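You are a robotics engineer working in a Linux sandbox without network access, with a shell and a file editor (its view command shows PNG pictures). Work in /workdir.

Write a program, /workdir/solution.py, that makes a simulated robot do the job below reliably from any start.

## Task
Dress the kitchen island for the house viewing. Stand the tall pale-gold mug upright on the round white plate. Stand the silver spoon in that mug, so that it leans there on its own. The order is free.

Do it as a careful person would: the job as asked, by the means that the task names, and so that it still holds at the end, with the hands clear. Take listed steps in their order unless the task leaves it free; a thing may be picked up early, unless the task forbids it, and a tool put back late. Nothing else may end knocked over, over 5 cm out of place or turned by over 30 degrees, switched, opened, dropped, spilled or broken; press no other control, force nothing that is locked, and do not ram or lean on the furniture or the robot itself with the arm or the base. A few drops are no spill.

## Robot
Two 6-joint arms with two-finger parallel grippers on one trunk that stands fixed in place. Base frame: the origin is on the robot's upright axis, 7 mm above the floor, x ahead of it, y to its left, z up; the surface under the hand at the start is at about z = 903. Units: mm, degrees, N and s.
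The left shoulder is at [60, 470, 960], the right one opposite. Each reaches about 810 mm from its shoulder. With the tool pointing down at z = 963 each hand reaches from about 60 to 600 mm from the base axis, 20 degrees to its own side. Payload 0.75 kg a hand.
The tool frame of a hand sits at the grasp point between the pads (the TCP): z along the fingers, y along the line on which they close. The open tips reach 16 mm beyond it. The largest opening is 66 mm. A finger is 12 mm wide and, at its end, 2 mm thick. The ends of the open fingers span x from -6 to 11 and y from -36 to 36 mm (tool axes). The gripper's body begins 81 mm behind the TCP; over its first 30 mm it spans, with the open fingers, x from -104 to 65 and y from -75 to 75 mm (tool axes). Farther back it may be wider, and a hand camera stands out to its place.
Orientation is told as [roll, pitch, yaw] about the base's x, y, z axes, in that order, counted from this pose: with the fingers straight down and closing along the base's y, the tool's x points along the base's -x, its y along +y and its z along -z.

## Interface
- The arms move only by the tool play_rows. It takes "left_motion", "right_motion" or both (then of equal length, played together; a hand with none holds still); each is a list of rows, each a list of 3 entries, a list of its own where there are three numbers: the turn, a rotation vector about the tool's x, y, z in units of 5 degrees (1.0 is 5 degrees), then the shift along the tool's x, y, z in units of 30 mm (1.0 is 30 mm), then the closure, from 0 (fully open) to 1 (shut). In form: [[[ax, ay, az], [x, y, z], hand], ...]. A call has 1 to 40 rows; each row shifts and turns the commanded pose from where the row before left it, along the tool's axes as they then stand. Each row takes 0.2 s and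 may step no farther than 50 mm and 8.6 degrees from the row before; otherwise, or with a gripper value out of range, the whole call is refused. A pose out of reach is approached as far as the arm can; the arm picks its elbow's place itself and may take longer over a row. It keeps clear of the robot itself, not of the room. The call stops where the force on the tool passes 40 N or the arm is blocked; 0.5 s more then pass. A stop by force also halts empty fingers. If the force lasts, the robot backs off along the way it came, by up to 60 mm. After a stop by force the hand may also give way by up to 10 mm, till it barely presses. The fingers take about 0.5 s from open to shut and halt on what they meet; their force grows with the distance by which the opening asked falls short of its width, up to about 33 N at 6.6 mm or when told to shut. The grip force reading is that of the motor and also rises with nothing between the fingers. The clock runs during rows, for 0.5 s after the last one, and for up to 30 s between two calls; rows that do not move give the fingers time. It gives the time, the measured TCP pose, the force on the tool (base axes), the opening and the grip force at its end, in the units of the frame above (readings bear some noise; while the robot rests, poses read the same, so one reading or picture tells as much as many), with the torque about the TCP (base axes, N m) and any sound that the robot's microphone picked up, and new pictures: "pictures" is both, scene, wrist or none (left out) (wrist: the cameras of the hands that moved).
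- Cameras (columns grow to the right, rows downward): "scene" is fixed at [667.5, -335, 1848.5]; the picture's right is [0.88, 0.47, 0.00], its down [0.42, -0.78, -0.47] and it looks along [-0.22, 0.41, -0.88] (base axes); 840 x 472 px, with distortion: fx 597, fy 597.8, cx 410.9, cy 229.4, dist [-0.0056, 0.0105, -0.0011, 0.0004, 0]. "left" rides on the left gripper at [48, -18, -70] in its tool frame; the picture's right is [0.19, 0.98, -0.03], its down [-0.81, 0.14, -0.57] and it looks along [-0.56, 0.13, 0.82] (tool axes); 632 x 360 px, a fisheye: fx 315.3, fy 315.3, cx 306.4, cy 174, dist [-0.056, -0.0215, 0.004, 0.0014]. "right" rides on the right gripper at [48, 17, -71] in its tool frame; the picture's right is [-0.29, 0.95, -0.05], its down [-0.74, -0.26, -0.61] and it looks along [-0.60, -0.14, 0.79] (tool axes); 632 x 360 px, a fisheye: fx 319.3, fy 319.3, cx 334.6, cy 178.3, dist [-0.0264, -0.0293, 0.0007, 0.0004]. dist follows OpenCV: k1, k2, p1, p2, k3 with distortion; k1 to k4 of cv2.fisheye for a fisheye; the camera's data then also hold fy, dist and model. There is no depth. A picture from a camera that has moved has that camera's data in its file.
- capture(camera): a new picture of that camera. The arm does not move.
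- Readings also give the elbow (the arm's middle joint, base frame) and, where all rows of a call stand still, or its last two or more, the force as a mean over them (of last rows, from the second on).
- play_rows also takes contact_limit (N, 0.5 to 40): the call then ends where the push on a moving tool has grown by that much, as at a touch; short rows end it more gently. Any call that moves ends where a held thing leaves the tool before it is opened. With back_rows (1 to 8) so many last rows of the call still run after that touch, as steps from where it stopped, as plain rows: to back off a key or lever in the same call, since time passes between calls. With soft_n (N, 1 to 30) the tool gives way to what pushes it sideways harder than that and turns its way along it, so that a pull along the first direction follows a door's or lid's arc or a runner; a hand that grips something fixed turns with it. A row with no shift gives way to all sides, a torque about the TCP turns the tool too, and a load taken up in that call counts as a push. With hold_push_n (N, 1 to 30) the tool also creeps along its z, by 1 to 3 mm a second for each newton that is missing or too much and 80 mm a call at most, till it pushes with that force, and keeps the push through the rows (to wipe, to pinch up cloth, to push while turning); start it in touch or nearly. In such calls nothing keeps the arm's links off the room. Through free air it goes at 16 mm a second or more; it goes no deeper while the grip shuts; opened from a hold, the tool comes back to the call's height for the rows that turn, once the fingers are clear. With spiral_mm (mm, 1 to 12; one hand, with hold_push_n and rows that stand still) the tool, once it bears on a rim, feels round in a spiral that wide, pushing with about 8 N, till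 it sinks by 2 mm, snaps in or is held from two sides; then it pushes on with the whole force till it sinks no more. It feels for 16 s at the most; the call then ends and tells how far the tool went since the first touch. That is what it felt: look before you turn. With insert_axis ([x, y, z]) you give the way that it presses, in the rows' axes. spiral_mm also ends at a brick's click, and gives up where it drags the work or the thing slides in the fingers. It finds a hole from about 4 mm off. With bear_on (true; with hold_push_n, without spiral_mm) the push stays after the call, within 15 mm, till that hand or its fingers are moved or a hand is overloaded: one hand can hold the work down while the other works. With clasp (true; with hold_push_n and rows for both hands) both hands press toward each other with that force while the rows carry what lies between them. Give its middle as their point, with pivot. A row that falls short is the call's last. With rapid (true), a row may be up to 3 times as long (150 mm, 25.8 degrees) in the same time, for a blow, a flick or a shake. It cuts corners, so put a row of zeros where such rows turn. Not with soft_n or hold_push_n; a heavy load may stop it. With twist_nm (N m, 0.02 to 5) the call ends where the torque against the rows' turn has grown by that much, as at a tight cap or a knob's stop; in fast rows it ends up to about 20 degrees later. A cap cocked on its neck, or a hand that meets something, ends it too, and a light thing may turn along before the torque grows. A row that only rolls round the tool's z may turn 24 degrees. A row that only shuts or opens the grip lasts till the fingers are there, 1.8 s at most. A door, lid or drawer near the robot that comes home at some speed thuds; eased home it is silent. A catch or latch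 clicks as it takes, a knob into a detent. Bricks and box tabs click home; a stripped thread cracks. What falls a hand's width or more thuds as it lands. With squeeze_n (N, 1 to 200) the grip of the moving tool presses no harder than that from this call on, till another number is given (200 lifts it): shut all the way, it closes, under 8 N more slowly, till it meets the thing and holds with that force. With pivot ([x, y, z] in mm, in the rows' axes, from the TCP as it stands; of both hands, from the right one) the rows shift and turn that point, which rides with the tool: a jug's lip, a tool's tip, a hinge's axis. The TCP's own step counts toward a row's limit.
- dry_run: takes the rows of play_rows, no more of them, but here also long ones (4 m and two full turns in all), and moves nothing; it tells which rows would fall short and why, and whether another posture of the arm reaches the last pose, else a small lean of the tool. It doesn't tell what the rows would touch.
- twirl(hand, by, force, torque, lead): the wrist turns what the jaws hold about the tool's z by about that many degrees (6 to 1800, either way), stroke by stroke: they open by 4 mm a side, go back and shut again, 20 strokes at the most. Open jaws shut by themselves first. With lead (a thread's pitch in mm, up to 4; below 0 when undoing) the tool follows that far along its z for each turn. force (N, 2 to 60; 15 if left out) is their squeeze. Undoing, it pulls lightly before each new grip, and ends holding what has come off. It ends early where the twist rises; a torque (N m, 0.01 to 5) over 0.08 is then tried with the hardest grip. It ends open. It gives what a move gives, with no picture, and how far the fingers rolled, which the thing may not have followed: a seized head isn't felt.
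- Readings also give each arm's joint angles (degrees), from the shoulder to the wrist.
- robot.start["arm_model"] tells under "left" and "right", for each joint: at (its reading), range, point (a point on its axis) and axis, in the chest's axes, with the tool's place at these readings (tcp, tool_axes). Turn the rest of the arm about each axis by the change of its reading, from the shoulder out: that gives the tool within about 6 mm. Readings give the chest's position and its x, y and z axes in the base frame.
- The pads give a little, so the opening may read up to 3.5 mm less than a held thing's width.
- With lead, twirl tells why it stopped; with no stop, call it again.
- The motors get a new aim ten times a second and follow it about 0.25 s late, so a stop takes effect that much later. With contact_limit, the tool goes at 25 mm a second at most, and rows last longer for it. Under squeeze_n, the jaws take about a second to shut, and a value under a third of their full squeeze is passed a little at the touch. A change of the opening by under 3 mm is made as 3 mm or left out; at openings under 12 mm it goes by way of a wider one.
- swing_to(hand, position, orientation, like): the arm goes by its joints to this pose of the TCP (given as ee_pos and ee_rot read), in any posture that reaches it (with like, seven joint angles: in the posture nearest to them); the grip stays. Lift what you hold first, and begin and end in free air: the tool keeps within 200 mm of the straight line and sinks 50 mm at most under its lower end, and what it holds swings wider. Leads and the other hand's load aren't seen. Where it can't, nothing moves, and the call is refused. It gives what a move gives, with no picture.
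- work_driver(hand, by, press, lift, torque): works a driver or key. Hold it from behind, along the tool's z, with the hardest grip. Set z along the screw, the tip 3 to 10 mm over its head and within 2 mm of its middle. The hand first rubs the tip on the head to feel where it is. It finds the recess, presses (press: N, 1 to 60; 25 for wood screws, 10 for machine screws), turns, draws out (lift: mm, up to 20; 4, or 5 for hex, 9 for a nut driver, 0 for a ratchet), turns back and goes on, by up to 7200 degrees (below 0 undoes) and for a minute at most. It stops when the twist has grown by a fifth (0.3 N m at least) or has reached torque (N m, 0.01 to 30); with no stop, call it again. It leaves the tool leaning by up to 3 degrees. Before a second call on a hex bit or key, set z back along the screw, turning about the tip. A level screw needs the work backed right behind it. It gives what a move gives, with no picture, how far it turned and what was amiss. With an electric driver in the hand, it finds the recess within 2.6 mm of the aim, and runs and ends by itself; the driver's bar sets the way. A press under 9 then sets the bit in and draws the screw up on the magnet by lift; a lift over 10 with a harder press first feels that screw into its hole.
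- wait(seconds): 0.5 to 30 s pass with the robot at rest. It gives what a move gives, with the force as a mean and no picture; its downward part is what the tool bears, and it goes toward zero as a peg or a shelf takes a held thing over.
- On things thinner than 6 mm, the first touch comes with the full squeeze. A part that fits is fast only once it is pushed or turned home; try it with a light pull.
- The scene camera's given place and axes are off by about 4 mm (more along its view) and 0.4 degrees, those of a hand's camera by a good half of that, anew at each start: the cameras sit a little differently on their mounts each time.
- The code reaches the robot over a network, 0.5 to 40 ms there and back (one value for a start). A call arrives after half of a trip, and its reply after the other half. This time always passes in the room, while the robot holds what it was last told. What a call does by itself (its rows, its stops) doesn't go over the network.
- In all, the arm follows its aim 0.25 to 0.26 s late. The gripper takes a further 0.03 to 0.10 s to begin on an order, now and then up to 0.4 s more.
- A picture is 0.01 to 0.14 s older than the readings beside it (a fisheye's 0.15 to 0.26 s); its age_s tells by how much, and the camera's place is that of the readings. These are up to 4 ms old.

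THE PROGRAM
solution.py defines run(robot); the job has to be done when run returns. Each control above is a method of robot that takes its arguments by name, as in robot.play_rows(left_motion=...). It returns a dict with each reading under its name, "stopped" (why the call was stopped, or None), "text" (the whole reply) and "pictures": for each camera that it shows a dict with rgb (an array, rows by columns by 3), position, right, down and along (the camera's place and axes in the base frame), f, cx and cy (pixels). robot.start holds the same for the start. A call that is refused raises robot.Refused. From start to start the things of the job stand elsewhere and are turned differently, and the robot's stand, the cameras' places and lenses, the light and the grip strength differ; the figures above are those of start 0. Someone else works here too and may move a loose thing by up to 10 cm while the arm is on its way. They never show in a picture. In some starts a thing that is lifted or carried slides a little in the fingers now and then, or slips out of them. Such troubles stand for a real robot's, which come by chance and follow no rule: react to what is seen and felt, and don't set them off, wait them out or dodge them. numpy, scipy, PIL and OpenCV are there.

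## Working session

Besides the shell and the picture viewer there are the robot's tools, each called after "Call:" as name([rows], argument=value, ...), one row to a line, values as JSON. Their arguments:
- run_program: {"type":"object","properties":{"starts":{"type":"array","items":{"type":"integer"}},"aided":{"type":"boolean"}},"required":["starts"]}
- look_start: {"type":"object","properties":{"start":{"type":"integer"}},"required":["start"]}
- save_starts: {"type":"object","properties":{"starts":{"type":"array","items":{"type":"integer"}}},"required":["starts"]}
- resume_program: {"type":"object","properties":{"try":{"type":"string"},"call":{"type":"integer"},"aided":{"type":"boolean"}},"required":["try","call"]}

Start 0 reads:
time_s: 0.0
left_ee_pos: [258.4, 770.0, 1101.1]
left_ee_rot: [-0.9, 0.6, 0.0]
left_wrist_force: [0.3, -1.2, -0.2]
left_wrist_torque: [-0.05, 0.05, 0.04]
left_width: 66.0
left_finger_force: 0.1
left_joint angles: [-56.5, 1.3, 0.0, 80.6, 0.0, 99.1, -56.5]
left_elbow: [97.0, 524.9, 1259.0]
right_ee_pos: [286.3, -49.9, 1103.3]
right_ee_rot: [-0.7, 0.4, 0.0]
right_wrist_force: [-1.2, -2.3, -1.8]
right_wrist_torque: [0.03, 0.03, 0.02]
right_width: 66.0
right_finger_force: 0.2
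right_joint angles: [61.7, 30.2, 0.0, 37.4, 0.0, 113.2, 61.6]
right_elbow: [156.1, -292.1, 1188.9]
chest position: [0.0, 0.1, 959.9]
chest axes: [[1.0, 0.0, 0.0], [0.0, 1.0, 0.0], [0.0, 0.0, 1.0]]
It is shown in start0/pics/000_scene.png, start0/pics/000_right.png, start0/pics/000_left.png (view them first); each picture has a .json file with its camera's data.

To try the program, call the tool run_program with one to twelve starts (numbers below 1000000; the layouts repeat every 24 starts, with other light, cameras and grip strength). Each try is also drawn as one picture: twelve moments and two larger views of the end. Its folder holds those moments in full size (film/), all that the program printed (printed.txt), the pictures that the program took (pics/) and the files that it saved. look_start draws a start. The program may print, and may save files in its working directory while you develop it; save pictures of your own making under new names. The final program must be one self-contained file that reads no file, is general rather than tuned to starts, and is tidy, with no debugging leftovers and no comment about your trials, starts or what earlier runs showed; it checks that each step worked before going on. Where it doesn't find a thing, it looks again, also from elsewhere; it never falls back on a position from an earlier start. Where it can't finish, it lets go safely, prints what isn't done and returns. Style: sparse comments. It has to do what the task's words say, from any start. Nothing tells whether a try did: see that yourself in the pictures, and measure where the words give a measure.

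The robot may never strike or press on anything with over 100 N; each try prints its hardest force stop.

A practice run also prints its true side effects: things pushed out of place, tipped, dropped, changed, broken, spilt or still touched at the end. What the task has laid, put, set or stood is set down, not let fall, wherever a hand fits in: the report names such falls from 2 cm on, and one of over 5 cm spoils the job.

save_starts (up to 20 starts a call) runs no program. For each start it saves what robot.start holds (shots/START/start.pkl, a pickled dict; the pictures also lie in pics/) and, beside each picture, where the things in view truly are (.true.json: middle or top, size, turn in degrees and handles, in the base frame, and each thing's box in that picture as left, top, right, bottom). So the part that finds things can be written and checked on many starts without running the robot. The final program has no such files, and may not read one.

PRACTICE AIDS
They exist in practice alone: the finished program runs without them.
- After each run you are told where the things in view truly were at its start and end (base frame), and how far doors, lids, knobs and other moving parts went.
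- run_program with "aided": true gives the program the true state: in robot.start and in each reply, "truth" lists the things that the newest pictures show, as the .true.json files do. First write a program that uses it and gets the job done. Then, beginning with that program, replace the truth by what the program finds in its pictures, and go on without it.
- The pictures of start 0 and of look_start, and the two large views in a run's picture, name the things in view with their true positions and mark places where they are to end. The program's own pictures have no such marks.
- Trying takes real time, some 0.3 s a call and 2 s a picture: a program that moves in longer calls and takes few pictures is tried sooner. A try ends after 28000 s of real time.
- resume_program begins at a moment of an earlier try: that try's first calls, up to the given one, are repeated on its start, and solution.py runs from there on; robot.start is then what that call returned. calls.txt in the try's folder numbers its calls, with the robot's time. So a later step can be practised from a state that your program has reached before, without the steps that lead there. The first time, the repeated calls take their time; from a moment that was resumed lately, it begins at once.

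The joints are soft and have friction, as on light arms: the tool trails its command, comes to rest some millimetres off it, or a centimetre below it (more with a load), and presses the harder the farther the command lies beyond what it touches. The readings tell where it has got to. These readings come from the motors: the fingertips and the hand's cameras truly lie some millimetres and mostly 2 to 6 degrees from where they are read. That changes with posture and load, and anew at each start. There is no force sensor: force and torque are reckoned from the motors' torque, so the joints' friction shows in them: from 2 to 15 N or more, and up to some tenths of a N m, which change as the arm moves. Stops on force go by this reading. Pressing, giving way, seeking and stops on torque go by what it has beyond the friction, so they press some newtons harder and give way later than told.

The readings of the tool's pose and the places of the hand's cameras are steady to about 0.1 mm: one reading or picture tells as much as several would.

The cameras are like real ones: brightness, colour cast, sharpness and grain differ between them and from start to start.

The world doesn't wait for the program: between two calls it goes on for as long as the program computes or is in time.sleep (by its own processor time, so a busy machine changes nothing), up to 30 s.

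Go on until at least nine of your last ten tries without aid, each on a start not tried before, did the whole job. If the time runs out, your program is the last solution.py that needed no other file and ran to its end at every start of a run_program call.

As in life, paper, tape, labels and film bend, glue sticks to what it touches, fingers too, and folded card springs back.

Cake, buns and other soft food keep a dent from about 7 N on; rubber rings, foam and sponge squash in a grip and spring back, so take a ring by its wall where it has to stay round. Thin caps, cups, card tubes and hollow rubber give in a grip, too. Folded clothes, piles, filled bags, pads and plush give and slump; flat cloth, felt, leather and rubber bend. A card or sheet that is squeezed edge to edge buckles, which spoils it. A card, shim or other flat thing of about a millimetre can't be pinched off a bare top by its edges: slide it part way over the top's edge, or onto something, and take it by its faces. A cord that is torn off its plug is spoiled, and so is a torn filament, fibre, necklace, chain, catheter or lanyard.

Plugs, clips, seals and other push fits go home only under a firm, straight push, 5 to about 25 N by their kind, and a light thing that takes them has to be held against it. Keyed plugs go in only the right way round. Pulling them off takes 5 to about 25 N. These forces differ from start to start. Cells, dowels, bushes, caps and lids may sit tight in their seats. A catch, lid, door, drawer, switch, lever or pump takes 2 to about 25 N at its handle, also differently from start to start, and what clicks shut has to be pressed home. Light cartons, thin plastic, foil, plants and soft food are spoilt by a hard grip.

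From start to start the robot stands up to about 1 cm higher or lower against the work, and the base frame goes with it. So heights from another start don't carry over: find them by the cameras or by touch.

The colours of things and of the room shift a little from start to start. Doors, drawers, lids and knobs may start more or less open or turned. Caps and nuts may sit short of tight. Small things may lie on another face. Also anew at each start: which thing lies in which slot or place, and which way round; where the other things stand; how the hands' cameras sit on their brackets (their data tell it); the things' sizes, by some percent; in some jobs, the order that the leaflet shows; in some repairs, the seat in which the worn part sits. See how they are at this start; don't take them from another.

```bash
cd /workdir && ls -laR . | head -50 && cat start0/pics/*.json && nproc && python3 -c "import cv2,scipy,numpy;print(cv2.__version__,scipy.__version__,numpy.__version__)"
```

```text
.:
total 16
drwxr-xr-x  4 agent agent 4096 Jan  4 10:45 .
drwxr-xr-x 22 root  root  4096 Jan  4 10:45 ..
drwxr-xr-x  2 agent agent 4096 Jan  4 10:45 pics
drwxr-xr-x  3 agent agent 4096 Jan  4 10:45 start0

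./pics:
total 8
drwxr-xr-x 2 agent agent 4096 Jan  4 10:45 .
drwxr-xr-x 4 agent agent 4096 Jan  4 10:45 ..

./start0:
total 12
drwxr-xr-x 3 agent agent 4096 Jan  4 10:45 .
drwxr-xr-x 4 agent agent 4096 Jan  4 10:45 ..
drwxr-xr-x 2 agent agent 4096 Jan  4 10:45 pics

./start0/pics:
total 1028
drwxr-xr-x 2 agent agent   4096 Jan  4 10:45 .
drwxr-xr-x 3 agent agent   4096 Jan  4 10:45 ..
-rw-r--r-- 1 agent agent    268 Jan  1  1970 000_left.json
-rw-r--r-- 1 agent agent 245515 Jan  1  1970 000_left.png
-rw-r--r-- 1 agent agent    274 Jan  1  1970 000_right.json
-rw-r--r-- 1 agent agent 274666 Jan  1  1970 000_right.png
-rw-r--r-- 1 agent agent    274 Jan  1  1970 000_scene.json
-rw-r--r-- 1 agent agent 506784 Jan  1  1970 000_scene.png
{"position": [211.7, 754.2, 1172.7], "right": [-0.1858, 0.9824, 0.016], "down": [0.816, 0.1451, 0.5595], "along": [0.5474, 0.117, -0.8287], "f": 315.3, "cx": 306.4, "cy": 174.0, "fy": 315.3, "dist": [-0.056, -0.0215, 0.004, 0.0014], "model": "fisheye", "age_s": 0.193}{"position": [239.2, -31.8, 1173.7], "right": [0.2947, 0.9548, 0.0401], "down": [0.7484, -0.2567, 0.6115], "along": [0.5942, -0.1502, -0.7902], "f": 319.3, "cx": 334.6, "cy": 178.3, "fy": 319.3, "dist": [-0.0264, -0.0293, 0.0007, 0.0004], "model": "fisheye", "age_s": 0.204}{"position": [667.5, -335.0, 1848.5], "right": [0.8802, 0.4747, 0.0], "down": [0.4186, -0.7762, -0.4715], "along": [-0.2238, 0.415, -0.8819], "f": 597.0, "cx": 410.9, "cy": 229.4, "fy": 597.8, "dist": [-0.0056, 0.0105, -0.0011, 0.0004, 0], "model": "radial", "age_s": 0.089}2
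4.12.0 1.16.1 2.3.5
```

View /workdir/start0/pics/000_scene.png

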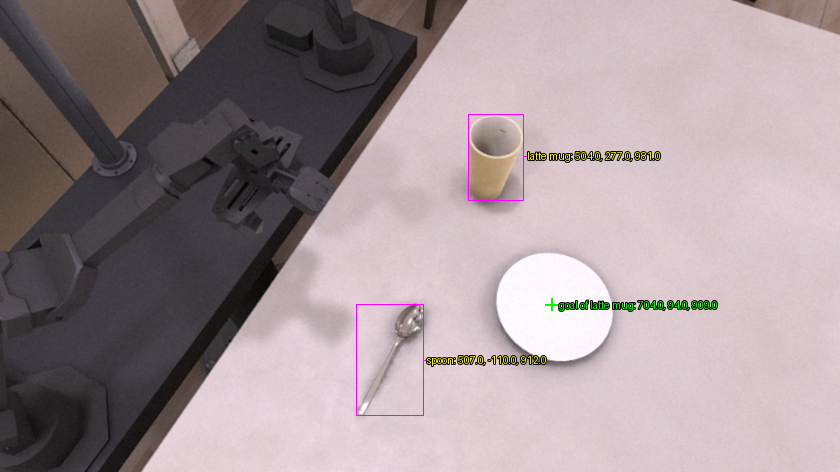

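View /workdir/start0/pics/000_right.png

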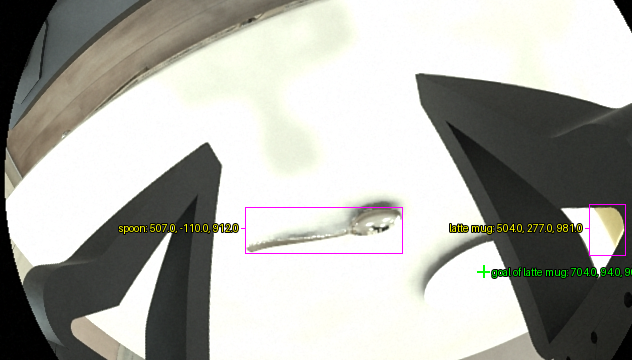

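View /workdir/start0/pics/000_left.png

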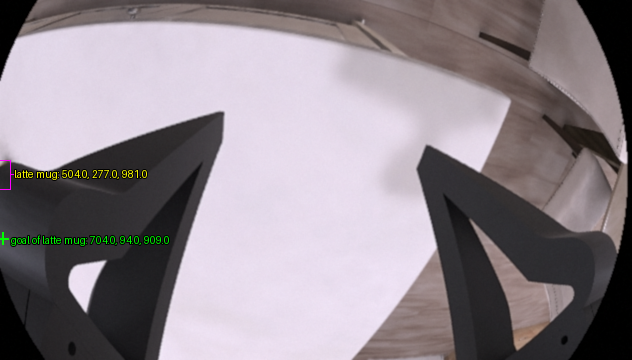

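Call:
save_starts(starts=[0,1,2,3,4,5,6,7,8,9,10,11,12,13,14,15,16,17,18,19])

```text
shots/0: start.pkl, pics/000_scene.true.json, pics/000_right.true.json, pics/000_left.true.json
shots/1: start.pkl, pics/000_scene.true.json, pics/000_right.true.json, pics/000_left.true.json
shots/2: start.pkl, pics/000_scene.true.json, pics/000_right.true.json, pics/000_left.true.json
shots/3: start.pkl, pics/000_scene.true.json, pics/000_right.true.json, pics/000_left.true.json
shots/4: start.pkl, pics/000_scene.true.json, pics/000_right.true.json, pics/000_left.true.json
shots/5: start.pkl, pics/000_scene.true.json, pics/000_right.true.json, pics/000_left.true.json
shots/6: start.pkl, pics/000_scene.true.json, pics/000_right.true.json, pics/000_left.true.json
shots/7: start.pkl, pics/000_scene.true.json, pics/000_right.true.json, pics/000_left.true.json
shots/8: start.pkl, pics/000_scene.true.json, pics/000_right.true.json, pics/000_left.true.json
shots/9: start.pkl, pics/000_scene.true.json, pics/000_right.true.json, pics/000_left.true.json
shots/10: start.pkl, pics/000_scene.true.json, pics/000_right.true.json, pics/000_left.true.json
shots/11: start.pkl, pics/000_scene.true.json, pics/000_right.true.json, pics/000_left.true.json
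shots/12: start.pkl, pics/000_scene.true.json, pics/000_right.true.json, pics/000_left.true.json
shots/13: start.pkl, pics/000_scene.true.json, pics/000_right.true.json, pics/000_left.true.json
shots/14: start.pkl, pics/000_scene.true.json, pics/000_right.true.json, pics/000_left.true.json
shots/15: start.pkl, pics/000_scene.true.json, pics/000_right.true.json, pics/000_left.true.json
shots/16: start.pkl, pics/000_scene.true.json, pics/000_right.true.json, pics/000_left.true.json
shots/17: start.pkl, pics/000_scene.true.json, pics/000_right.true.json, pics/000_left.true.json
shots/18: start.pkl, pics/000_scene.true.json, pics/000_right.true.json, pics/000_left.true.json
shots/19: start.pkl, pics/000_scene.true.json, pics/000_right.true.json, pics/000_left.true.json
```

```bash
cd /workdir && ls -R shots/0 && cat shots/0/pics/*.true.json && python3 -c "
import pickle,numpy as np
d=pickle.load(open('shots/0/start.pkl','rb'))
for k,v in d.items():
    if k=='pictures':
        for c,p in v.items():
            print(c,{a:(b if a!='rgb' else b.shape) for a,b in p.items()})
    else: print(k,repr(v))
"
```

```text
shots/0:
pics
start.pkl

shots/0/pics:
000_left.json
000_left.png
000_left.true.json
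000_right.json
000_right.png
000_right.true.json
000_scene.json
000_scene.png
000_scene.true.json
{"time_s": 0.0, "things": [{"name": "latte mug", "centre": [504.0, 277.0, 981.0], "size": [126.0, 88.0, 158.0], "yaw": 91.0, "tilt": 0, "foot_top_z": [903.0, 1060.0], "handles": [[503.0, 336.0, 998.0]], "box": [-17, 160, 10, 189]}, {"name": "side plate", "top": [704.0, 94.0, 909.0], "size": [111.0, 111.0], "yaw": -82.0}, {"name": "spoon", "centre": [507.0, -110.0, 912.0], "size": [199.0, 42.0, 19.0], "yaw": 91.0, "tilt": 0, "foot_top_z": [903.0, 921.0], "handles": [[508.0, -138.0, 911.0]]}]}{"time_s": 0.0, "things": [{"name": "latte mug", "centre": [504.0, 277.0, 981.0], "size": [126.0, 88.0, 158.0], "yaw": 91.0, "tilt": 0, "foot_top_z": [903.0, 1060.0], "handles": [[503.0, 336.0, 998.0]], "box": [589, 204, 625, 255]}, {"name": "side plate", "top": [704.0, 94.0, 909.0], "size": [111.0, 111.0], "yaw": -82.0}, {"name": "spoon", "centre": [507.0, -110.0, 912.0], "size": [199.0, 42.0, 19.0], "yaw": 91.0, "tilt": 0, "foot_top_z": [903.0, 921.0], "handles": [[508.0, -138.0, 911.0]], "box": [245, 207, 402, 253]}]}{"time_s": 0.0, "things": [{"name": "latte mug", "centre": [504.0, 277.0, 981.0], "size": [126.0, 88.0, 158.0], "yaw": 91.0, "tilt": 0, "foot_top_z": [903.0, 1060.0], "handles": [[503.0, 336.0, 998.0]], "box": [468, 114, 523, 200]}, {"name": "side plate", "top": [704.0, 94.0, 909.0], "size": [111.0, 111.0], "yaw": -82.0}, {"name": "spoon", "centre": [507.0, -110.0, 912.0], "size": [199.0, 42.0, 19.0], "yaw": 91.0, "tilt": 0, "foot_top_z": [903.0, 921.0], "handles": [[508.0, -138.0, 911.0]], "box": [356, 304, 423, 415]}]}stopped None
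text 'time_s: 0.0\nleft_ee_pos: [258.4, 770.0, 1101.1]\nleft_ee_rot: [-0.9, 0.6, 0.0]\nleft_wrist_force: [0.3, -1.2, -0.2]\nleft_wrist_torque: [-0.05, 0.05, 0.04]\nleft_width: 66.0\nleft_finger_force: 0.1\nleft_joint angles: [-56.5, 1.3, 0.0, 80.6, 0.0, 99.1, -56.5]\nleft_elbow: [97.0, 524.9, 1259.0]\nright_ee_pos: [286.3, -49.9, 1103.3]\nright_ee_rot: [-0.7, 0.4, 0.0]\nright_wrist_force: [-1.2, -2.3, -1.8]\nright_wrist_torque: [0.03, 0.03, 0.02]\nright_width: 66.0\nright_finger_force: 0.2\nright_joint angles: [61.7, 30.2, 0.0, 37.4, 0.0, 113.2, 61.6]\nright_elbow: [156.1, -292.1, 1188.9]\nchest position: [0.0, 0.1, 959.9]\nchest axes: [[1.0, 0.0, 0.0], [0.0, 1.0, 0.0], [0.0, 0.0, 1.0]]'
time_s 0.0
left_ee_pos [258.4, 770.0, 1101.1]
left_ee_rot [-0.9, 0.6, 0.0]
left_wrist_force [0.3, -1.2, -0.2]
left_wrist_torque [-0.05, 0.05, 0.04]
left_width 66.0
left_finger_force 0.1
left_joint angles [-56.5, 1.3, 0.0, 80.6, 0.0, 99.1, -56.5]
left_elbow [97.0, 524.9, 1259.0]
right_ee_pos [286.3, -49.9, 1103.3]
right_ee_rot [-0.7, 0.4, 0.0]
right_wrist_force [-1.2, -2.3, -1.8]
right_wrist_torque [0.03, 0.03, 0.02]
right_width 66.0
right_finger_force 0.2
right_joint angles [61.7, 30.2, 0.0, 37.4, 0.0, 113.2, 61.6]
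right_elbow [156.1, -292.1, 1188.9]
chest position [0.0, 0.1, 959.9]
chest axes [[1.0, 0.0, 0.0], [0.0, 1.0, 0.0], [0.0, 0.0, 1.0]]
scene {'position': array([ 667.5, -335. , 1848.5]), 'right': array([0.8802, 0.4747, 0.    ]), 'down': array([ 0.4186, -0.7762, -0.4715]), 'along': array([-0.2238,  0.415 , -0.8819]), 'f': 597.0, 'cx': 410.9, 'cy': 229.4, 'fy': 597.8, 'dist': array([-0.0056,  0.0105, -0.0011,  0.0004,  0.    ]), 'model': 'radial', 'age_s': 0.089, 'rgb': (472, 840, 3)}
right {'position': array([ 239.2,  -31.8, 1173.7]), 'right': array([0.2947, 0.9548, 0.0401]), 'down': array([ 0.7484, -0.2567,  0.6115]), 'along': array([ 0.5942, -0.1502, -0.7902]), 'f': 319.3, 'cx': 334.6, 'cy': 178.3, 'fy': 319.3, 'dist': array([-0.0264, -0.0293,  0.0007,  0.0004]), 'model': 'fisheye', 'age_s': 0.204, 'rgb': (360, 632, 3)}
left {'position': array([ 211.7,  754.2, 1172.7]), 'right': array([-0.1858,  0.9824,  0.016 ]), 'down': array([0.816 , 0.1451, 0.5595]), 'along': array([ 0.5474,  0.117 , -0.8287]), 'f': 315.3, 'cx': 306.4, 'cy': 174.0, 'fy': 315.3, 'dist': array([-0.056 , -0.0215,  0.004 ,  0.0014]), 'model': 'fisheye', 'age_s': 0.193, 'rgb': (360, 632, 3)}
arm_model {'left': {'at': [-56.53, 1.3, 0.0, 80.61, -0.03, 99.14, -56.55], 'range': [[-175.0, 175.0], [-104.0, 70.0], [0.0, 0.0], [2.0, 178.0], [-175.0, 175.0], [-105.0, 126.0], [-175.0, 175.0]], 'point': [[60.0, 470.0, -48.1], [60.0, 470.0, 0.0], [60.0, 470.0, 0.0], [96.6, 525.3, 298.6], [205.8, 690.5, 326.7], [260.4, 773.1, 340.8], [259.3, 771.5, 236.1]], 'axis': [[0.0, 0.0, -1.0], [-0.8341, 0.5516, 0.0], [0.0, 0.0, 0.0], [-0.8341, 0.5516, 0.0], [-0.5461, -0.8258, -0.1407], [-0.8342, 0.5515, 0.0006], [0.0105, 0.0149, 0.9998]], 'slides': [False, False, False, False, False, False, False], 'tcp': [258.4, 770.1, 141.1], 'tool_axes':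 [[-1.0, -0.0004, 0.0097], [-0.0006, 0.9999, -0.0149], [-0.0097, -0.0149, -0.9998]]}, 'right': {'at': [61.68, 30.25, 0.0, 37.41, 0.03, 113.19, 61.63], 'range': [[-175.0, 175.0], [-104.0, 70.0], [0.0, 0.0], [2.0, 178.0], [-175.0, 175.0], [-105.0, 126.0], [-175.0, 175.0]], 'point': [[60.0, -470.0, -48.0], [60.0, -470.0, 0.0], [60.0, -470.0, 0.0], [156.1, -291.7, 229.2], [243.9, -128.8, 305.2], [287.8, -47.4, 343.2], [287.0, -48.7, 238.4]], 'axis': [[0.0, 0.0, 1.0], [-0.8803, 0.4744, 0.0], [0.0, 0.0, 0.0], [-0.8803, 0.4744, 0.0], [0.4388, 0.8142, 0.3801], [-0.8804, 0.4742, 0.0005], [-0.0075, -0.0128, -0.9999]], 'slides': [False, False, False, False, False, False, False], 'tcp': [286.3, -50.0, 143.4], 'tool_axes': [[-1.0, -0.0002, 0.0067], [-0.0003, 0.9999, -0.0128], [-0.0067, -0.0128, -0.9999]]}}
```

Call:
save_starts(starts=[20,21,22,23,24,25,26,27,28,29,30,31,32,33,34,35,36,37,38,39])

```text
shots/20: start.pkl, pics/000_scene.true.json, pics/000_right.true.json, pics/000_left.true.json
shots/21: start.pkl, pics/000_scene.true.json, pics/000_right.true.json, pics/000_left.true.json
shots/22: start.pkl, pics/000_scene.true.json, pics/000_right.true.json, pics/000_left.true.json
shots/23: start.pkl, pics/000_scene.true.json, pics/000_right.true.json, pics/000_left.true.json
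shots/24: start.pkl, pics/000_scene.true.json, pics/000_right.true.json, pics/000_left.true.json
shots/25: start.pkl, pics/000_scene.true.json, pics/000_right.true.json, pics/000_left.true.json
shots/26: start.pkl, pics/000_scene.true.json, pics/000_right.true.json, pics/000_left.true.json
shots/27: start.pkl, pics/000_scene.true.json, pics/000_right.true.json, pics/000_left.true.json
shots/28: start.pkl, pics/000_scene.true.json, pics/000_right.true.json, pics/000_left.true.json
shots/29: start.pkl, pics/000_scene.true.json, pics/000_right.true.json, pics/000_left.true.json
shots/30: start.pkl, pics/000_scene.true.json, pics/000_right.true.json, pics/000_left.true.json
shots/31: start.pkl, pics/000_scene.true.json, pics/000_right.true.json, pics/000_left.true.json
shots/32: start.pkl, pics/000_scene.true.json, pics/000_right.true.json, pics/000_left.true.json
shots/33: start.pkl, pics/000_scene.true.json, pics/000_right.true.json, pics/000_left.true.json
shots/34: start.pkl, pics/000_scene.true.json, pics/000_right.true.json, pics/000_left.true.json
shots/35: start.pkl, pics/000_scene.true.json, pics/000_right.true.json, pics/000_left.true.json
shots/36: start.pkl, pics/000_scene.true.json, pics/000_right.true.json, pics/000_left.true.json
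shots/37: start.pkl, pics/000_scene.true.json, pics/000_right.true.json, pics/000_left.true.json
shots/38: start.pkl, pics/000_scene.true.json, pics/000_right.true.json, pics/000_left.true.json
shots/39: start.pkl, pics/000_scene.true.json, pics/000_right.true.json, pics/000_left.true.json
```

```bash
cd /workdir && python3 -c "
import pickle,numpy as np,json,cv2
ims=[]
for s in range(40):
    d=pickle.load(open(f'shots/{s}/start.pkl','rb'))
    t=json.load(open(f'shots/{s}/pics/000_scene.true.json'))
    print(s,' | '.join(f\"{x['name'][:5]} {x.get('centre',x.get('top'))} {x['size']} {x['yaw']} {x.get('foot_top_z','')}\".replace('.0','') for x in t['things']), d['pictures']['scene']['position'], d['right_ee_pos'])
    im=d['pictures']['scene']['rgb'][:,:,::-1].copy()
    cv2.putText(im,str(s),(10,40),0,1.3,(0,255,255),3)
    ims.append(cv2.resize(im,(504,283),interpolation=cv2.INTER_AREA))
for k in range(2):
    cv2.imwrite(f'pics/m{k}.png',np.vstack([np.hstack(ims[k*12+i*3:k*12+i*3+3]) for i in range(4)]))
"
```

```text
0 latte [504, 277, 981] [126, 88, 158] 91 [903, 1060] | side  [704, 94, 909] [111, 111] -82  | spoon [507, -110, 912] [199, 42, 19] 91 [903, 921] [ 667.5 -335.  1848.5] [286.3, -49.9, 1103.3]
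1 latte [509, 205, 975] [113, 79, 142] 92 [904, 1046] | side  [678, 77, 911] [114, 114] -95  | spoon [521, -181, 913] [179, 37, 17] 92 [904, 921] | gold  [509, 189, 911] [37, 37] 92  [ 855.1  137.6 2007.7] [280.7, -74.5, 1106.0]
2 latte [550, -1, 980] [116, 81, 145] 90 [908, 1053] | side  [709, -213, 914] [118, 118] 72  | spoon [552, -387, 916] [183, 38, 17] 90 [908, 925] | gold  [550, -17, 914] [38, 38] 90  | side  [709, -213, 918] [202, 199, 20] 72 [908, 928] [ 731.8   48.2 2100.5] [334.9, -251.6, 1110.4]
3 latte [469, 123, 987] [124, 86, 154] 89 [910, 1064] | side  [543, -58, 916] [108, 108] 179  | spoon [464, -265, 919] [195, 41, 18] 89 [910, 928] | gold  [469, 105, 917] [40, 40] 89  | side  [543, -58, 920] [186, 183, 20] 179 [910, 930] [1055.6  106.5 1864.1] [271.9, -101.5, 1111.4]Traceback (most recent call last):
  File "<string>", line 7, in <module>
    print(s,' | '.join(f"{x['name'][:5]} {x.get('centre',x.get('top'))} {x['size']} {x['yaw']} {x.get('foot_top_z','')}".replace('.0','') for x in t['things']), d['pictures']['scene']['position'], d['right_ee_pos'])
            ~~~~~~~~~~^^^^^^^^^^^^^^^^^^^^^^^^^^^^^^^^^^^^^^^^^^^^^^^^^^^^^^^^^^^^^^^^^^^^^^^^^^^^^^^^^^^^^^^^^^^^^^^^^^^^^^^^^^^^^^^^^^^^^^^^^^^^^^^^^^^^^^^^^
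  File "<string>", line 7, in <genexpr>
    print(s,' | '.join(f"{x['name'][:5]} {x.get('centre',x.get('top'))} {x['size']} {x['yaw']} {x.get('foot_top_z','')}".replace('.0','') for x in t['things']), d['pictures']['scene']['position'], d['right_ee_pos'])
                                                                         ~^^^^^^^^
KeyError: 'size'
```

View /workdir/pics/m0.png

```text
The path /workdir/pics/m0.png does not exist. Please provide a valid path.
```

View /workdir/pics/m1.png

```text
The path /workdir/pics/m1.png does not exist. Please provide a valid path.
```

```bash
cd /workdir && cat shots/4/pics/000_scene.true.json; echo; cat shots/3/pics/000_scene.true.json; echo; python3 -c "
import pickle,numpy as np,json,cv2
ims=[]
for s in range(40):
    d=pickle.load(open(f'shots/{s}/start.pkl','rb'))
    t=json.load(open(f'shots/{s}/pics/000_scene.true.json'))
    print(s,' | '.join(f\"{x['name'][:5]} {x.get('centre',x.get('top'))} {x.get('size')} {x.get('yaw')}\".replace('.0','') for x in t['things'][:3]), d['pictures']['scene']['position'], d['right_ee_pos'],d['left_ee_pos'],[x['name'] for x in t['things'][3:]])
    im=d['pictures']['scene']['rgb'][:,:,::-1].copy()
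    cv2.putText(im,str(s),(10,40),0,1.3,(0,255,255),3)
    ims.append(cv2.resize(im,(504,283),interpolation=cv2.INTER_AREA))
for k in range(2):
    cv2.imwrite(f'pics/m{k}.png',np.vstack([np.hstack(ims[k*12+i*3:k*12+i*3+3]) for i in range(4)]))
"
```

```text
{"time_s": 0.0, "things": [{"name": "latte mug", "centre": [495.0, 271.0, 989.0], "size": [117.0, 81.0, 146.0], "yaw": 97.0, "tilt": 0, "foot_top_z": [916.0, 1062.0], "handles": [[489.0, 324.0, 1005.0]], "box": [495, 270, 566, 357]}, {"name": "side plate", "top": [706.0, 101.0, 922.0], "size": [122.0, 122.0], "yaw": -54.0}, {"name": "spoon", "centre": [539.0, -113.0, 924.0], "size": [184.0, 38.0, 17.0], "yaw": 97.0, "tilt": 0, "foot_top_z": [916.0, 933.0], "handles": [[542.0, -139.0, 924.0]], "box": [288, 253, 371, 286]}, {"name": "gold mug", "top": [497.0, 254.0, 923.0], "size": [38.0, 38.0], "yaw": 97.0}, {"name": "middle island unit drawer", "centre": [524.0, 81.0, 793.0], "handles": [[294.0, 55.0, 811.0]], "moves": "slides", "axis": [-0.99, -0.11, 0.0], "now": 0.0, "shut_open": [0.0, 475.0]}]}
{"time_s": 0.0, "things": [{"name": "latte mug", "centre": [469.0, 123.0, 987.0], "size": [124.0, 86.0, 154.0], "yaw": 89.0, "tilt": 0, "foot_top_z": [910.0, 1064.0], "handles": [[470.0, 180.0, 1004.0]], "box": [360, 234, 438, 321]}, {"name": "side plate", "top": [543.0, -58.0, 916.0], "size": [108.0, 108.0], "yaw": 179.0}, {"name": "spoon", "centre": [464.0, -265.0, 919.0], "size": [195.0, 41.0, 18.0], "yaw": 89.0, "tilt": 0, "foot_top_z": [910.0, 928.0], "handles": [[463.0, -292.0, 919.0]], "box": [120, 307, 234, 331]}, {"name": "gold mug", "top": [469.0, 105.0, 917.0], "size": [40.0, 40.0], "yaw": 89.0}, {"name": "side plate", "centre": [543.0, -58.0, 920.0], "size": [186.0, 183.0, 20.0], "yaw": 179.0, "tilt": 0, "foot_top_z":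 [910.0, 930.0], "box": [238, 300, 352, 402]}]}
0 latte [504, 277, 981] [126, 88, 158] 91 | side  [704, 94, 909] [111, 111] -82 | spoon [507, -110, 912] [199, 42, 19] 91 [ 667.5 -335.  1848.5] [286.3, -49.9, 1103.3] [258.4, 770.0, 1101.1] []
1 latte [509, 205, 975] [113, 79, 142] 92 | side  [678, 77, 911] [114, 114] -95 | spoon [521, -181, 913] [179, 37, 17] 92 [ 855.1  137.6 2007.7] [280.7, -74.5, 1106.0] [291.7, 753.6, 1095.0] ['gold mug']
2 latte [550, -1, 980] [116, 81, 145] 90 | side  [709, -213, 914] [118, 118] 72 | spoon [552, -387, 916] [183, 38, 17] 90 [ 731.8   48.2 2100.5] [334.9, -251.6, 1110.4] [381.7, 645.2, 1095.4] ['gold mug', 'side plate']
3 latte [469, 123, 987] [124, 86, 154] 89 | side  [543, -58, 916] [108, 108] 179 | spoon [464, -265, 919] [195, 41, 18] 89 [1055.6  106.5 1864.1] [271.9, -101.5, 1111.4] [337.3, 709.2, 1101.4] ['gold mug', 'side plate']
4 latte [495, 271, 989] [117, 81, 146] 97 | side  [706, 101, 922] [122, 122] -54 | spoon [539, -113, 924] [184, 38, 17] 97 [1022.7  397.7 1734.5] [300.1, -469.8, 1157.1] [320.9, 269.9, 1118.9] ['gold mug', 'middle island unit drawer']
5 latte [554, 163, 985] [113, 79, 141] 85 | side  [697, -96, 921] [116, 116] 162 | spoon [522, -222, 923] [178, 37, 17] 85 [ 458.3 -622.  2190.1] [262.6, -123.6, 1116.7] [257.2, 654.5, 1139.0] ['middle island unit drawer']
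6 latte [500, 260, 981] [115, 81, 144] 91 | side  [651, 78, 915] [111, 111] 179 | spoon [510, -126, 918] [182, 38, 17] 91 [ 597.6 -324.4 1857.1] [287.9, -38.6, 1110.2] [266.1, 766.4, 1108.5] ['side plate']
7 latte [490, 200, 986] [127, 89, 159] 93 | side  [660, 70, 914] [125, 125] 95 | spoon [513, -187, 916] [200, 42, 19] 93 [ 257.  -367.3 1847. ] [273.6, -97.0, 1133.5] [293.6, 751.8, 1095.5] []
8 latte [486, 94, 980] [113, 79, 141] 91 | side  [681, -72, 916] [120, 120] -92 | spoon [495, -292, 918] [177, 37, 17] 91 [ 571.7 -548.4 1807.2] [258.0, -133.5, 1112.2] [347.4, 695.9, 1101.6] []
9 latte [502, 176, 987] [125, 87, 156] 90 | side  [670, -54, 916] [126, 126] -157 | spoon [499, -212, 918] [197, 41, 18] 90 [ 830.4  228.1 2032.1] [262.1, -124.1, 1111.7] [318.6, 729.7, 1099.5] []
10 latte [557, 148, 983] [111, 78, 139] 85 | side  [691, -79, 919] [122, 122] -109 | spoon [524, -236, 921] [176, 37, 16] 85 [ 615.5 -727.1 2107.4] [256.9, -134.7, 1142.0] [330.2, 716.8, 1102.3] []
11 latte [555, 162, 978] [116, 81, 146] 84 | side  [687, -128, 912] [126, 126] -88 | spoon [513, -222, 914] [184, 38, 17] 84 [ 209.1  414.7 2014.4] [269.5, -107.5, 1107.2] [330.8, 715.9, 1095.9] ['middle island unit drawer']
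12 latte [515, 172, 981] [112, 78, 140] 88 | side  [598, -5, 917] [124, 124] -2 | spoon [503, -213, 919] [177, 37, 17] 88 [ 501.5  432.5 2051.1] [268.1, -111.3, 1112.3] [313.5, 734.3, 1100.2] ['gold mug', 'side plate']
13 latte [482, 663, 990] [124, 86, 154] 95 | side  [690, 448, 919] [125, 125] -34 | spoon [518, 277, 921] [195, 41, 18] 95 [ 900.4  948.2 1758.3] [299.9, -470.8, 1157.6] [143.3, 718.7, 1111.8] ['gold mug']
14 latte [494, 173, 985] [122, 85, 152] 89 | side  [643, -38, 915] [114, 114] 180 | spoon [488, -214, 918] [192, 40, 18] 89 [ 699.5   21.9 2033.3] [268.1, -110.2, 1110.6] [316.8, 731.4, 1099.0] ['gold mug', 'side plate']
15 latte [580, 179, 991] [116, 81, 145] 86 | side  [618, 3, 925] [120, 120] 176 | spoon [552, -207, 927] [182, 38, 17] 86 [1053.4  343.7 1843.7] [280.1, -76.3, 1120.3] [244.4, 665.2, 1115.8] ['side plate', 'middle island unit drawer']
16 latte [551, 182, 996] [124, 86, 154] 84 | side  [618, -4, 925] [115, 115] -8 | spoon [508, -203, 928] [195, 41, 18] 84 [1054.9  183.9 1858. ] [282.3, -68.5, 1119.8] [244.2, 666.0, 1114.2] ['side plate', 'middle island unit drawer']
17 latte [512, 78, 992] [121, 84, 151] 94 | side  [704, -116, 922] [109, 109] 80 | spoon [536, -309, 925] [191, 40, 18] 94 [ 918.3 -366.6 1870.8] [260.9, -127.4, 1118.0] [277.0, 628.1, 1111.2] ['gold mug', 'near island unit drawer']
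18 latte [528, 58, 975] [112, 78, 140] 86 | side  [678, -226, 911] [109, 109] -61 | spoon [502, -327, 913] [176, 37, 16] 86 [ 628.1  108.5 2093.8] [277.5, -220.4, 1145.0] [370.9, 662.6, 1094.0] ['gold mug']
19 latte [501, 146, 988] [124, 86, 154] 88 | side  [657, -130, 917] [122, 122] -21 | spoon [488, -241, 920] [195, 41, 18] 88 [ 295.7 -364.6 1898.1] [314.9, -163.2, 1112.5] [337.2, 708.9, 1102.9] ['side plate']
20 latte [495, 87, 993] [121, 84, 151] 91 | side  [679, -88, 924] [114, 114] -14 | spoon [502, -300, 927] [190, 40, 18] 91 [ 130.4 -387.1 1881.9] [303.0, -184.0, 1120.8] [273.6, 633.0, 1113.5] ['side plate']
21 latte [480, 66, 978] [119, 83, 148] 92 | side  [662, -141, 910] [120, 120] -171 | spoon [494, -320, 913] [187, 39, 17] 92 [ 404.8 -586.4 1798.3] [299.6, -189.2, 1106.5] [363.4, 675.6, 1094.1] ['side plate']
22 latte [525, 250, 978] [117, 82, 147] 94 | side  [535, 78, 911] [122, 122] 3 | spoon [555, -135, 914] [185, 39, 17] 94 [ 841.9 -268.  1804.6] [287.3, -44.3, 1106.2] [272.4, 767.6, 1094.6] ['side plate', 'near island unit drawer', 'middle island unit drawer']
23 latte [539, 168, 979] [117, 82, 147] 96 | side  [578, -5, 912] [126, 126] 6 | spoon [583, -216, 915] [185, 39, 17] 96 [1055.6  136.1 1879.2] [264.2, -120.6, 1139.1] [314.8, 732.0, 1094.7] ['side plate', 'near island unit drawer']
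24 latte [504, 277, 981] [126, 88, 158] 91 | side  [704, 94, 909] [111, 111] -82 | spoon [507, -110, 912] [199, 42, 19] 91 [ 553.3  612.9 1636.3] [280.6, -75.3, 1104.0] [330.0, 258.0, 1105.4] []
25 latte [509, 205, 975] [113, 79, 142] 92 | side  [678, 77, 911] [114, 114] -95 | spoon [521, -181, 913] [179, 37, 17] 92 [ 816.  -335.  1830.1] [273.2, -98.1, 1130.4] [291.9, 753.2, 1094.4] []
26 latte [550, -1, 980] [116, 81, 145] 90 | side  [709, -213, 914] [118, 118] 72 | spoon [552, -387, 916] [183, 38, 17] 90 [ 890.7  -28.1 2052.4] [313.0, -278.5, 1141.3] [381.8, 645.1, 1095.8] []
27 latte [469, 123, 987] [124, 86, 154] 89 | side  [543, -58, 916] [108, 108] 179 | spoon [464, -265, 919] [195, 41, 18] 89 [ 494.5  502.6 1580.4] [258.3, -132.2, 1112.3] [259.8, 127.9, 1144.2] ['side plate']
28 latte [495, 271, 989] [117, 81, 146] 97 | side  [706, 101, 922] [122, 122] -54 | spoon [539, -113, 924] [184, 38, 17] 97 [ 840.7  504.9 1654.1] [281.2, -72.2, 1116.4] [305.4, 181.8, 1153.7] ['gold mug', 'middle island unit drawer']
29 latte [554, 163, 985] [113, 79, 141] 85 | side  [697, -96, 921] [116, 116] 162 | spoon [522, -222, 923] [178, 37, 17] 85 [  59.2 -393.1 1765.8] [273.1, -97.9, 1115.8] [327.8, 720.6, 1105.1] ['gold mug', 'middle island unit drawer']
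30 latte [500, 260, 981] [115, 81, 144] 91 | side  [651, 78, 915] [111, 111] 179 | spoon [510, -126, 918] [182, 38, 17] 91 [1199.4 -285.  2046.6] [285.1, -54.6, 1110.3] [213.3, 691.1, 1136.5] ['middle island unit drawer', 'side plate']
31 latte [490, 200, 986] [127, 89, 159] 93 | side  [660, 70, 914] [125, 125] 95 | spoon [513, -187, 916] [200, 42, 19] 93 [ 471.5  138.6 2193.5] [280.4, -75.1, 1108.6] [287.6, 208.0, 1155.1] ['gold mug']
32 latte [486, 94, 980] [113, 79, 141] 91 | side  [681, -72, 916] [120, 120] -92 | spoon [495, -292, 918] [177, 37, 17] 91 [ 954.6 -229.  1899.9] [260.5, -128.1, 1112.2] [347.5, 696.0, 1101.5] []
33 latte [502, 176, 987] [125, 87, 156] 90 | side  [670, -54, 916] [126, 126] -157 | spoon [499, -212, 918] [197, 41, 18] 90 [ 542.6  506.9 1649.1] [277.6, -83.8, 1110.6] [305.1, 180.6, 1137.8] ['side plate']
34 latte [557, 149, 983] [111, 78, 139] 85 | side  [691, -79, 919] [122, 122] -109 | spoon [524, -236, 921] [176, 37, 16] 85 [ 594.  -604.1 1730. ] [274.7, -94.3, 1114.1] [329.7, 716.6, 1102.2] ['gold mug', 'middle island unit drawer']
35 latte [555, 162, 978] [116, 81, 146] 84 | side  [687, -128, 912] [126, 126] -88 | spoon [513, -222, 914] [184, 38, 17] 84 [ 839.5  206.2 2019.3] [255.8, -136.8, 1138.6] [258.9, 650.9, 1125.6] ['gold mug']
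36 latte [515, 172, 981] [112, 78, 140] 88 | side  [598, -5, 917] [124, 124] -2 | spoon [503, -213, 919] [177, 37, 17] 88 [1029.  -219.7 1778.5] [280.5, -74.1, 1111.7] [313.1, 734.1, 1100.1] ['side plate']
37 latte [482, 663, 990] [124, 86, 154] 95 | side  [690, 448, 919] [125, 125] -34 | spoon [518, 277, 921] [195, 41, 18] 95 [ 400.7 1034.1 1722.8] [299.9, -470.9, 1157.7] [270.8, 375.3, 1180.4] []
38 latte [494, 173, 985] [122, 85, 152] 89 | side  [643, -38, 915] [114, 114] 180 | spoon [488, -214, 918] [192, 40, 18] 89 [ 691.5 -615.2 2122.6] [272.5, -100.2, 1110.8] [317.2, 731.2, 1099.3] ['side plate']
39 latte [580, 179, 991] [116, 81, 145] 86 | side  [618, 3, 925] [120, 120] 176 | spoon [552, -207, 927] [182, 38, 17] 86 [1016.5 -156.5 1815.2] [272.7, -98.8, 1120.8] [244.4, 665.3, 1115.1] ['side plate', 'middle island unit drawer']
```

View /workdir/pics/m0.png

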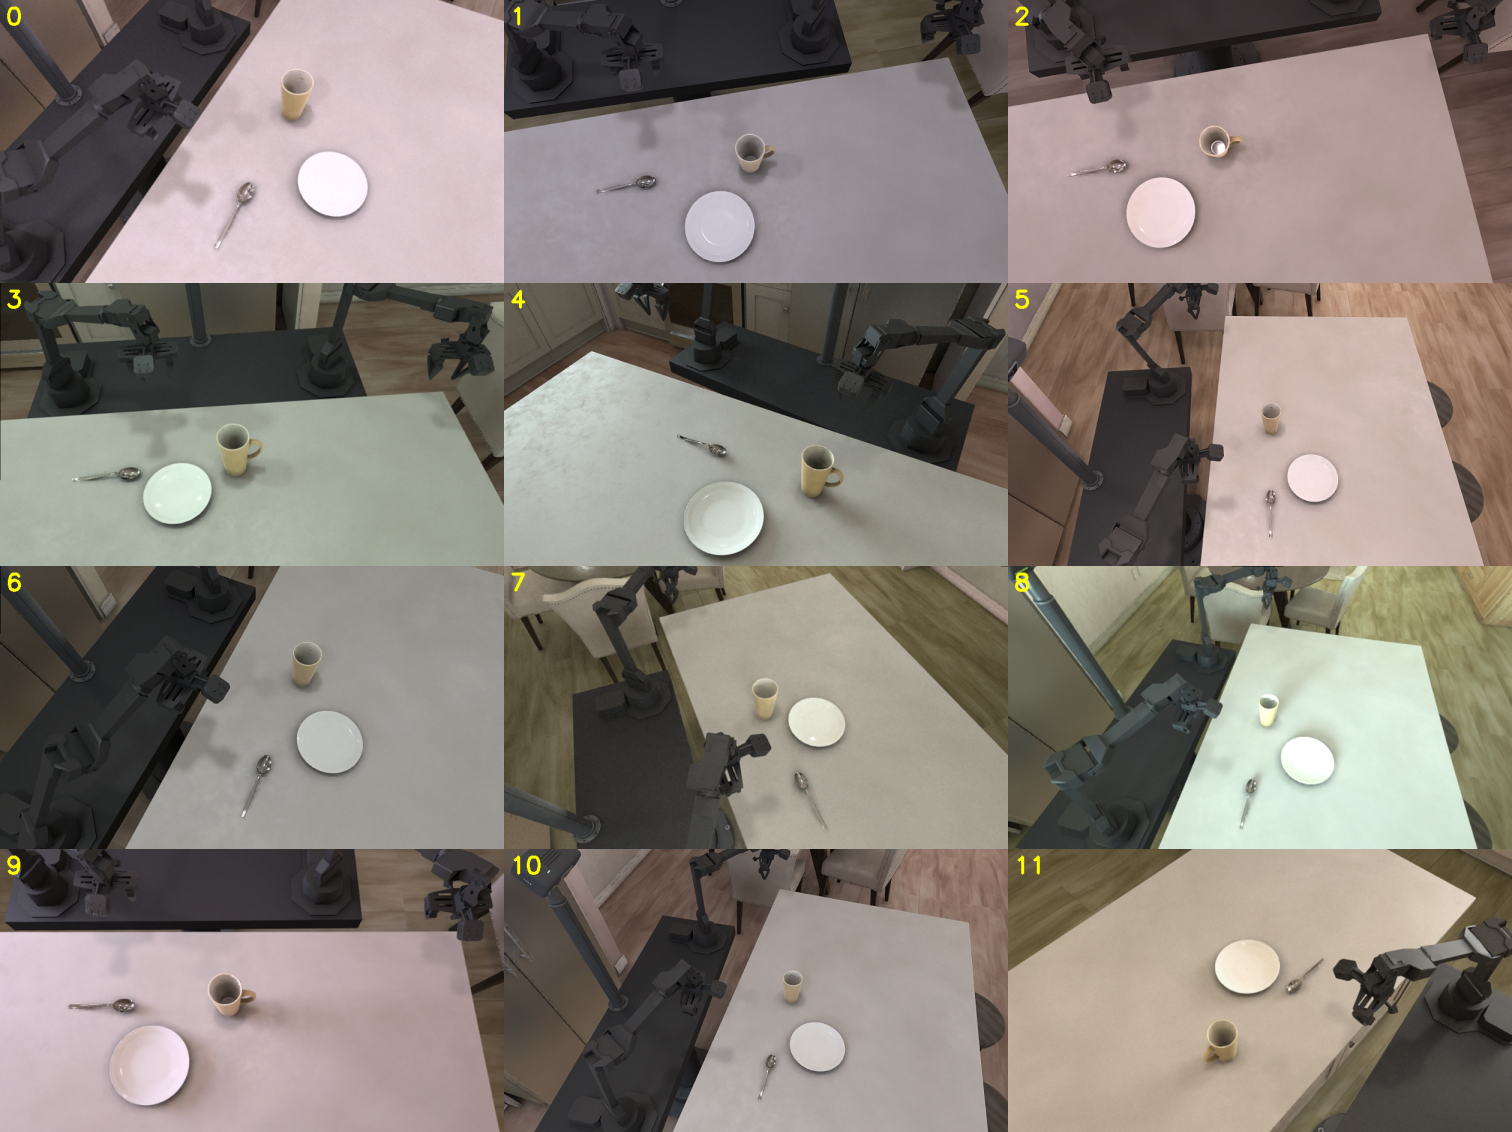

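View /workdir/pics/m1.png

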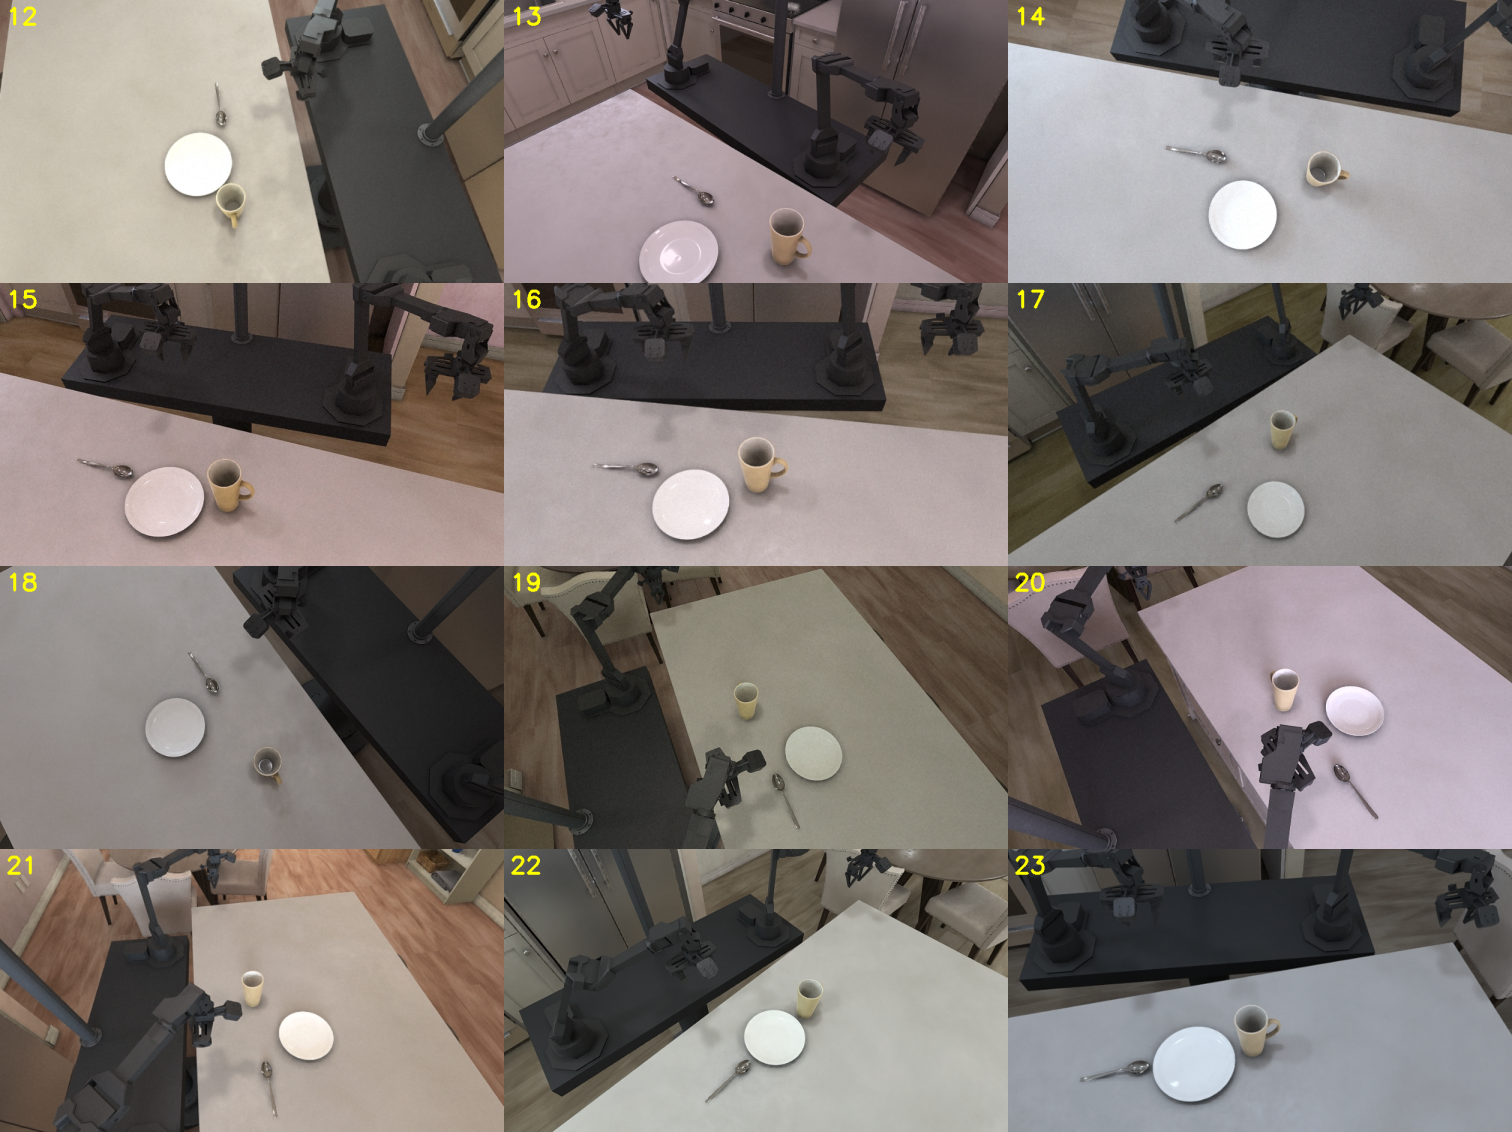

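```bash
cd /workdir && python3 -c "
import pickle,numpy as np,json,cv2
ims=[];sp=[]
for s in [3,4,13,15,16,23,24,27,28,33,36,37]:
    d=pickle.load(open(f'shots/{s}/start.pkl','rb'))
    t=json.load(open(f'shots/{s}/pics/000_scene.true.json'))
    im=cv2.copyMakeBorder(d['pictures']['scene']['rgb'][:,:,::-1].copy(),100,100,100,100,0)
    for k,L in ((0,ims),(2,sp)):
        b=t['things'][k]['box'];cx=(b[0]+b[2])//2+100;cy=(b[1]+b[3])//2+100
        L.append(cv2.resize(im[cy-70:cy+70,cx-70:cx+70],(380,380),interpolation=cv2.INTER_CUBIC))
cv2.imwrite('pics/m0.png',np.vstack([np.hstack(ims[i*4:i*4+4]) for i in range(3)]))
cv2.imwrite('pics/m1.png',np.vstack([np.hstack(sp[i*4:i*4+4]) for i in range(2)]))
"
```

```text
(no output)
```

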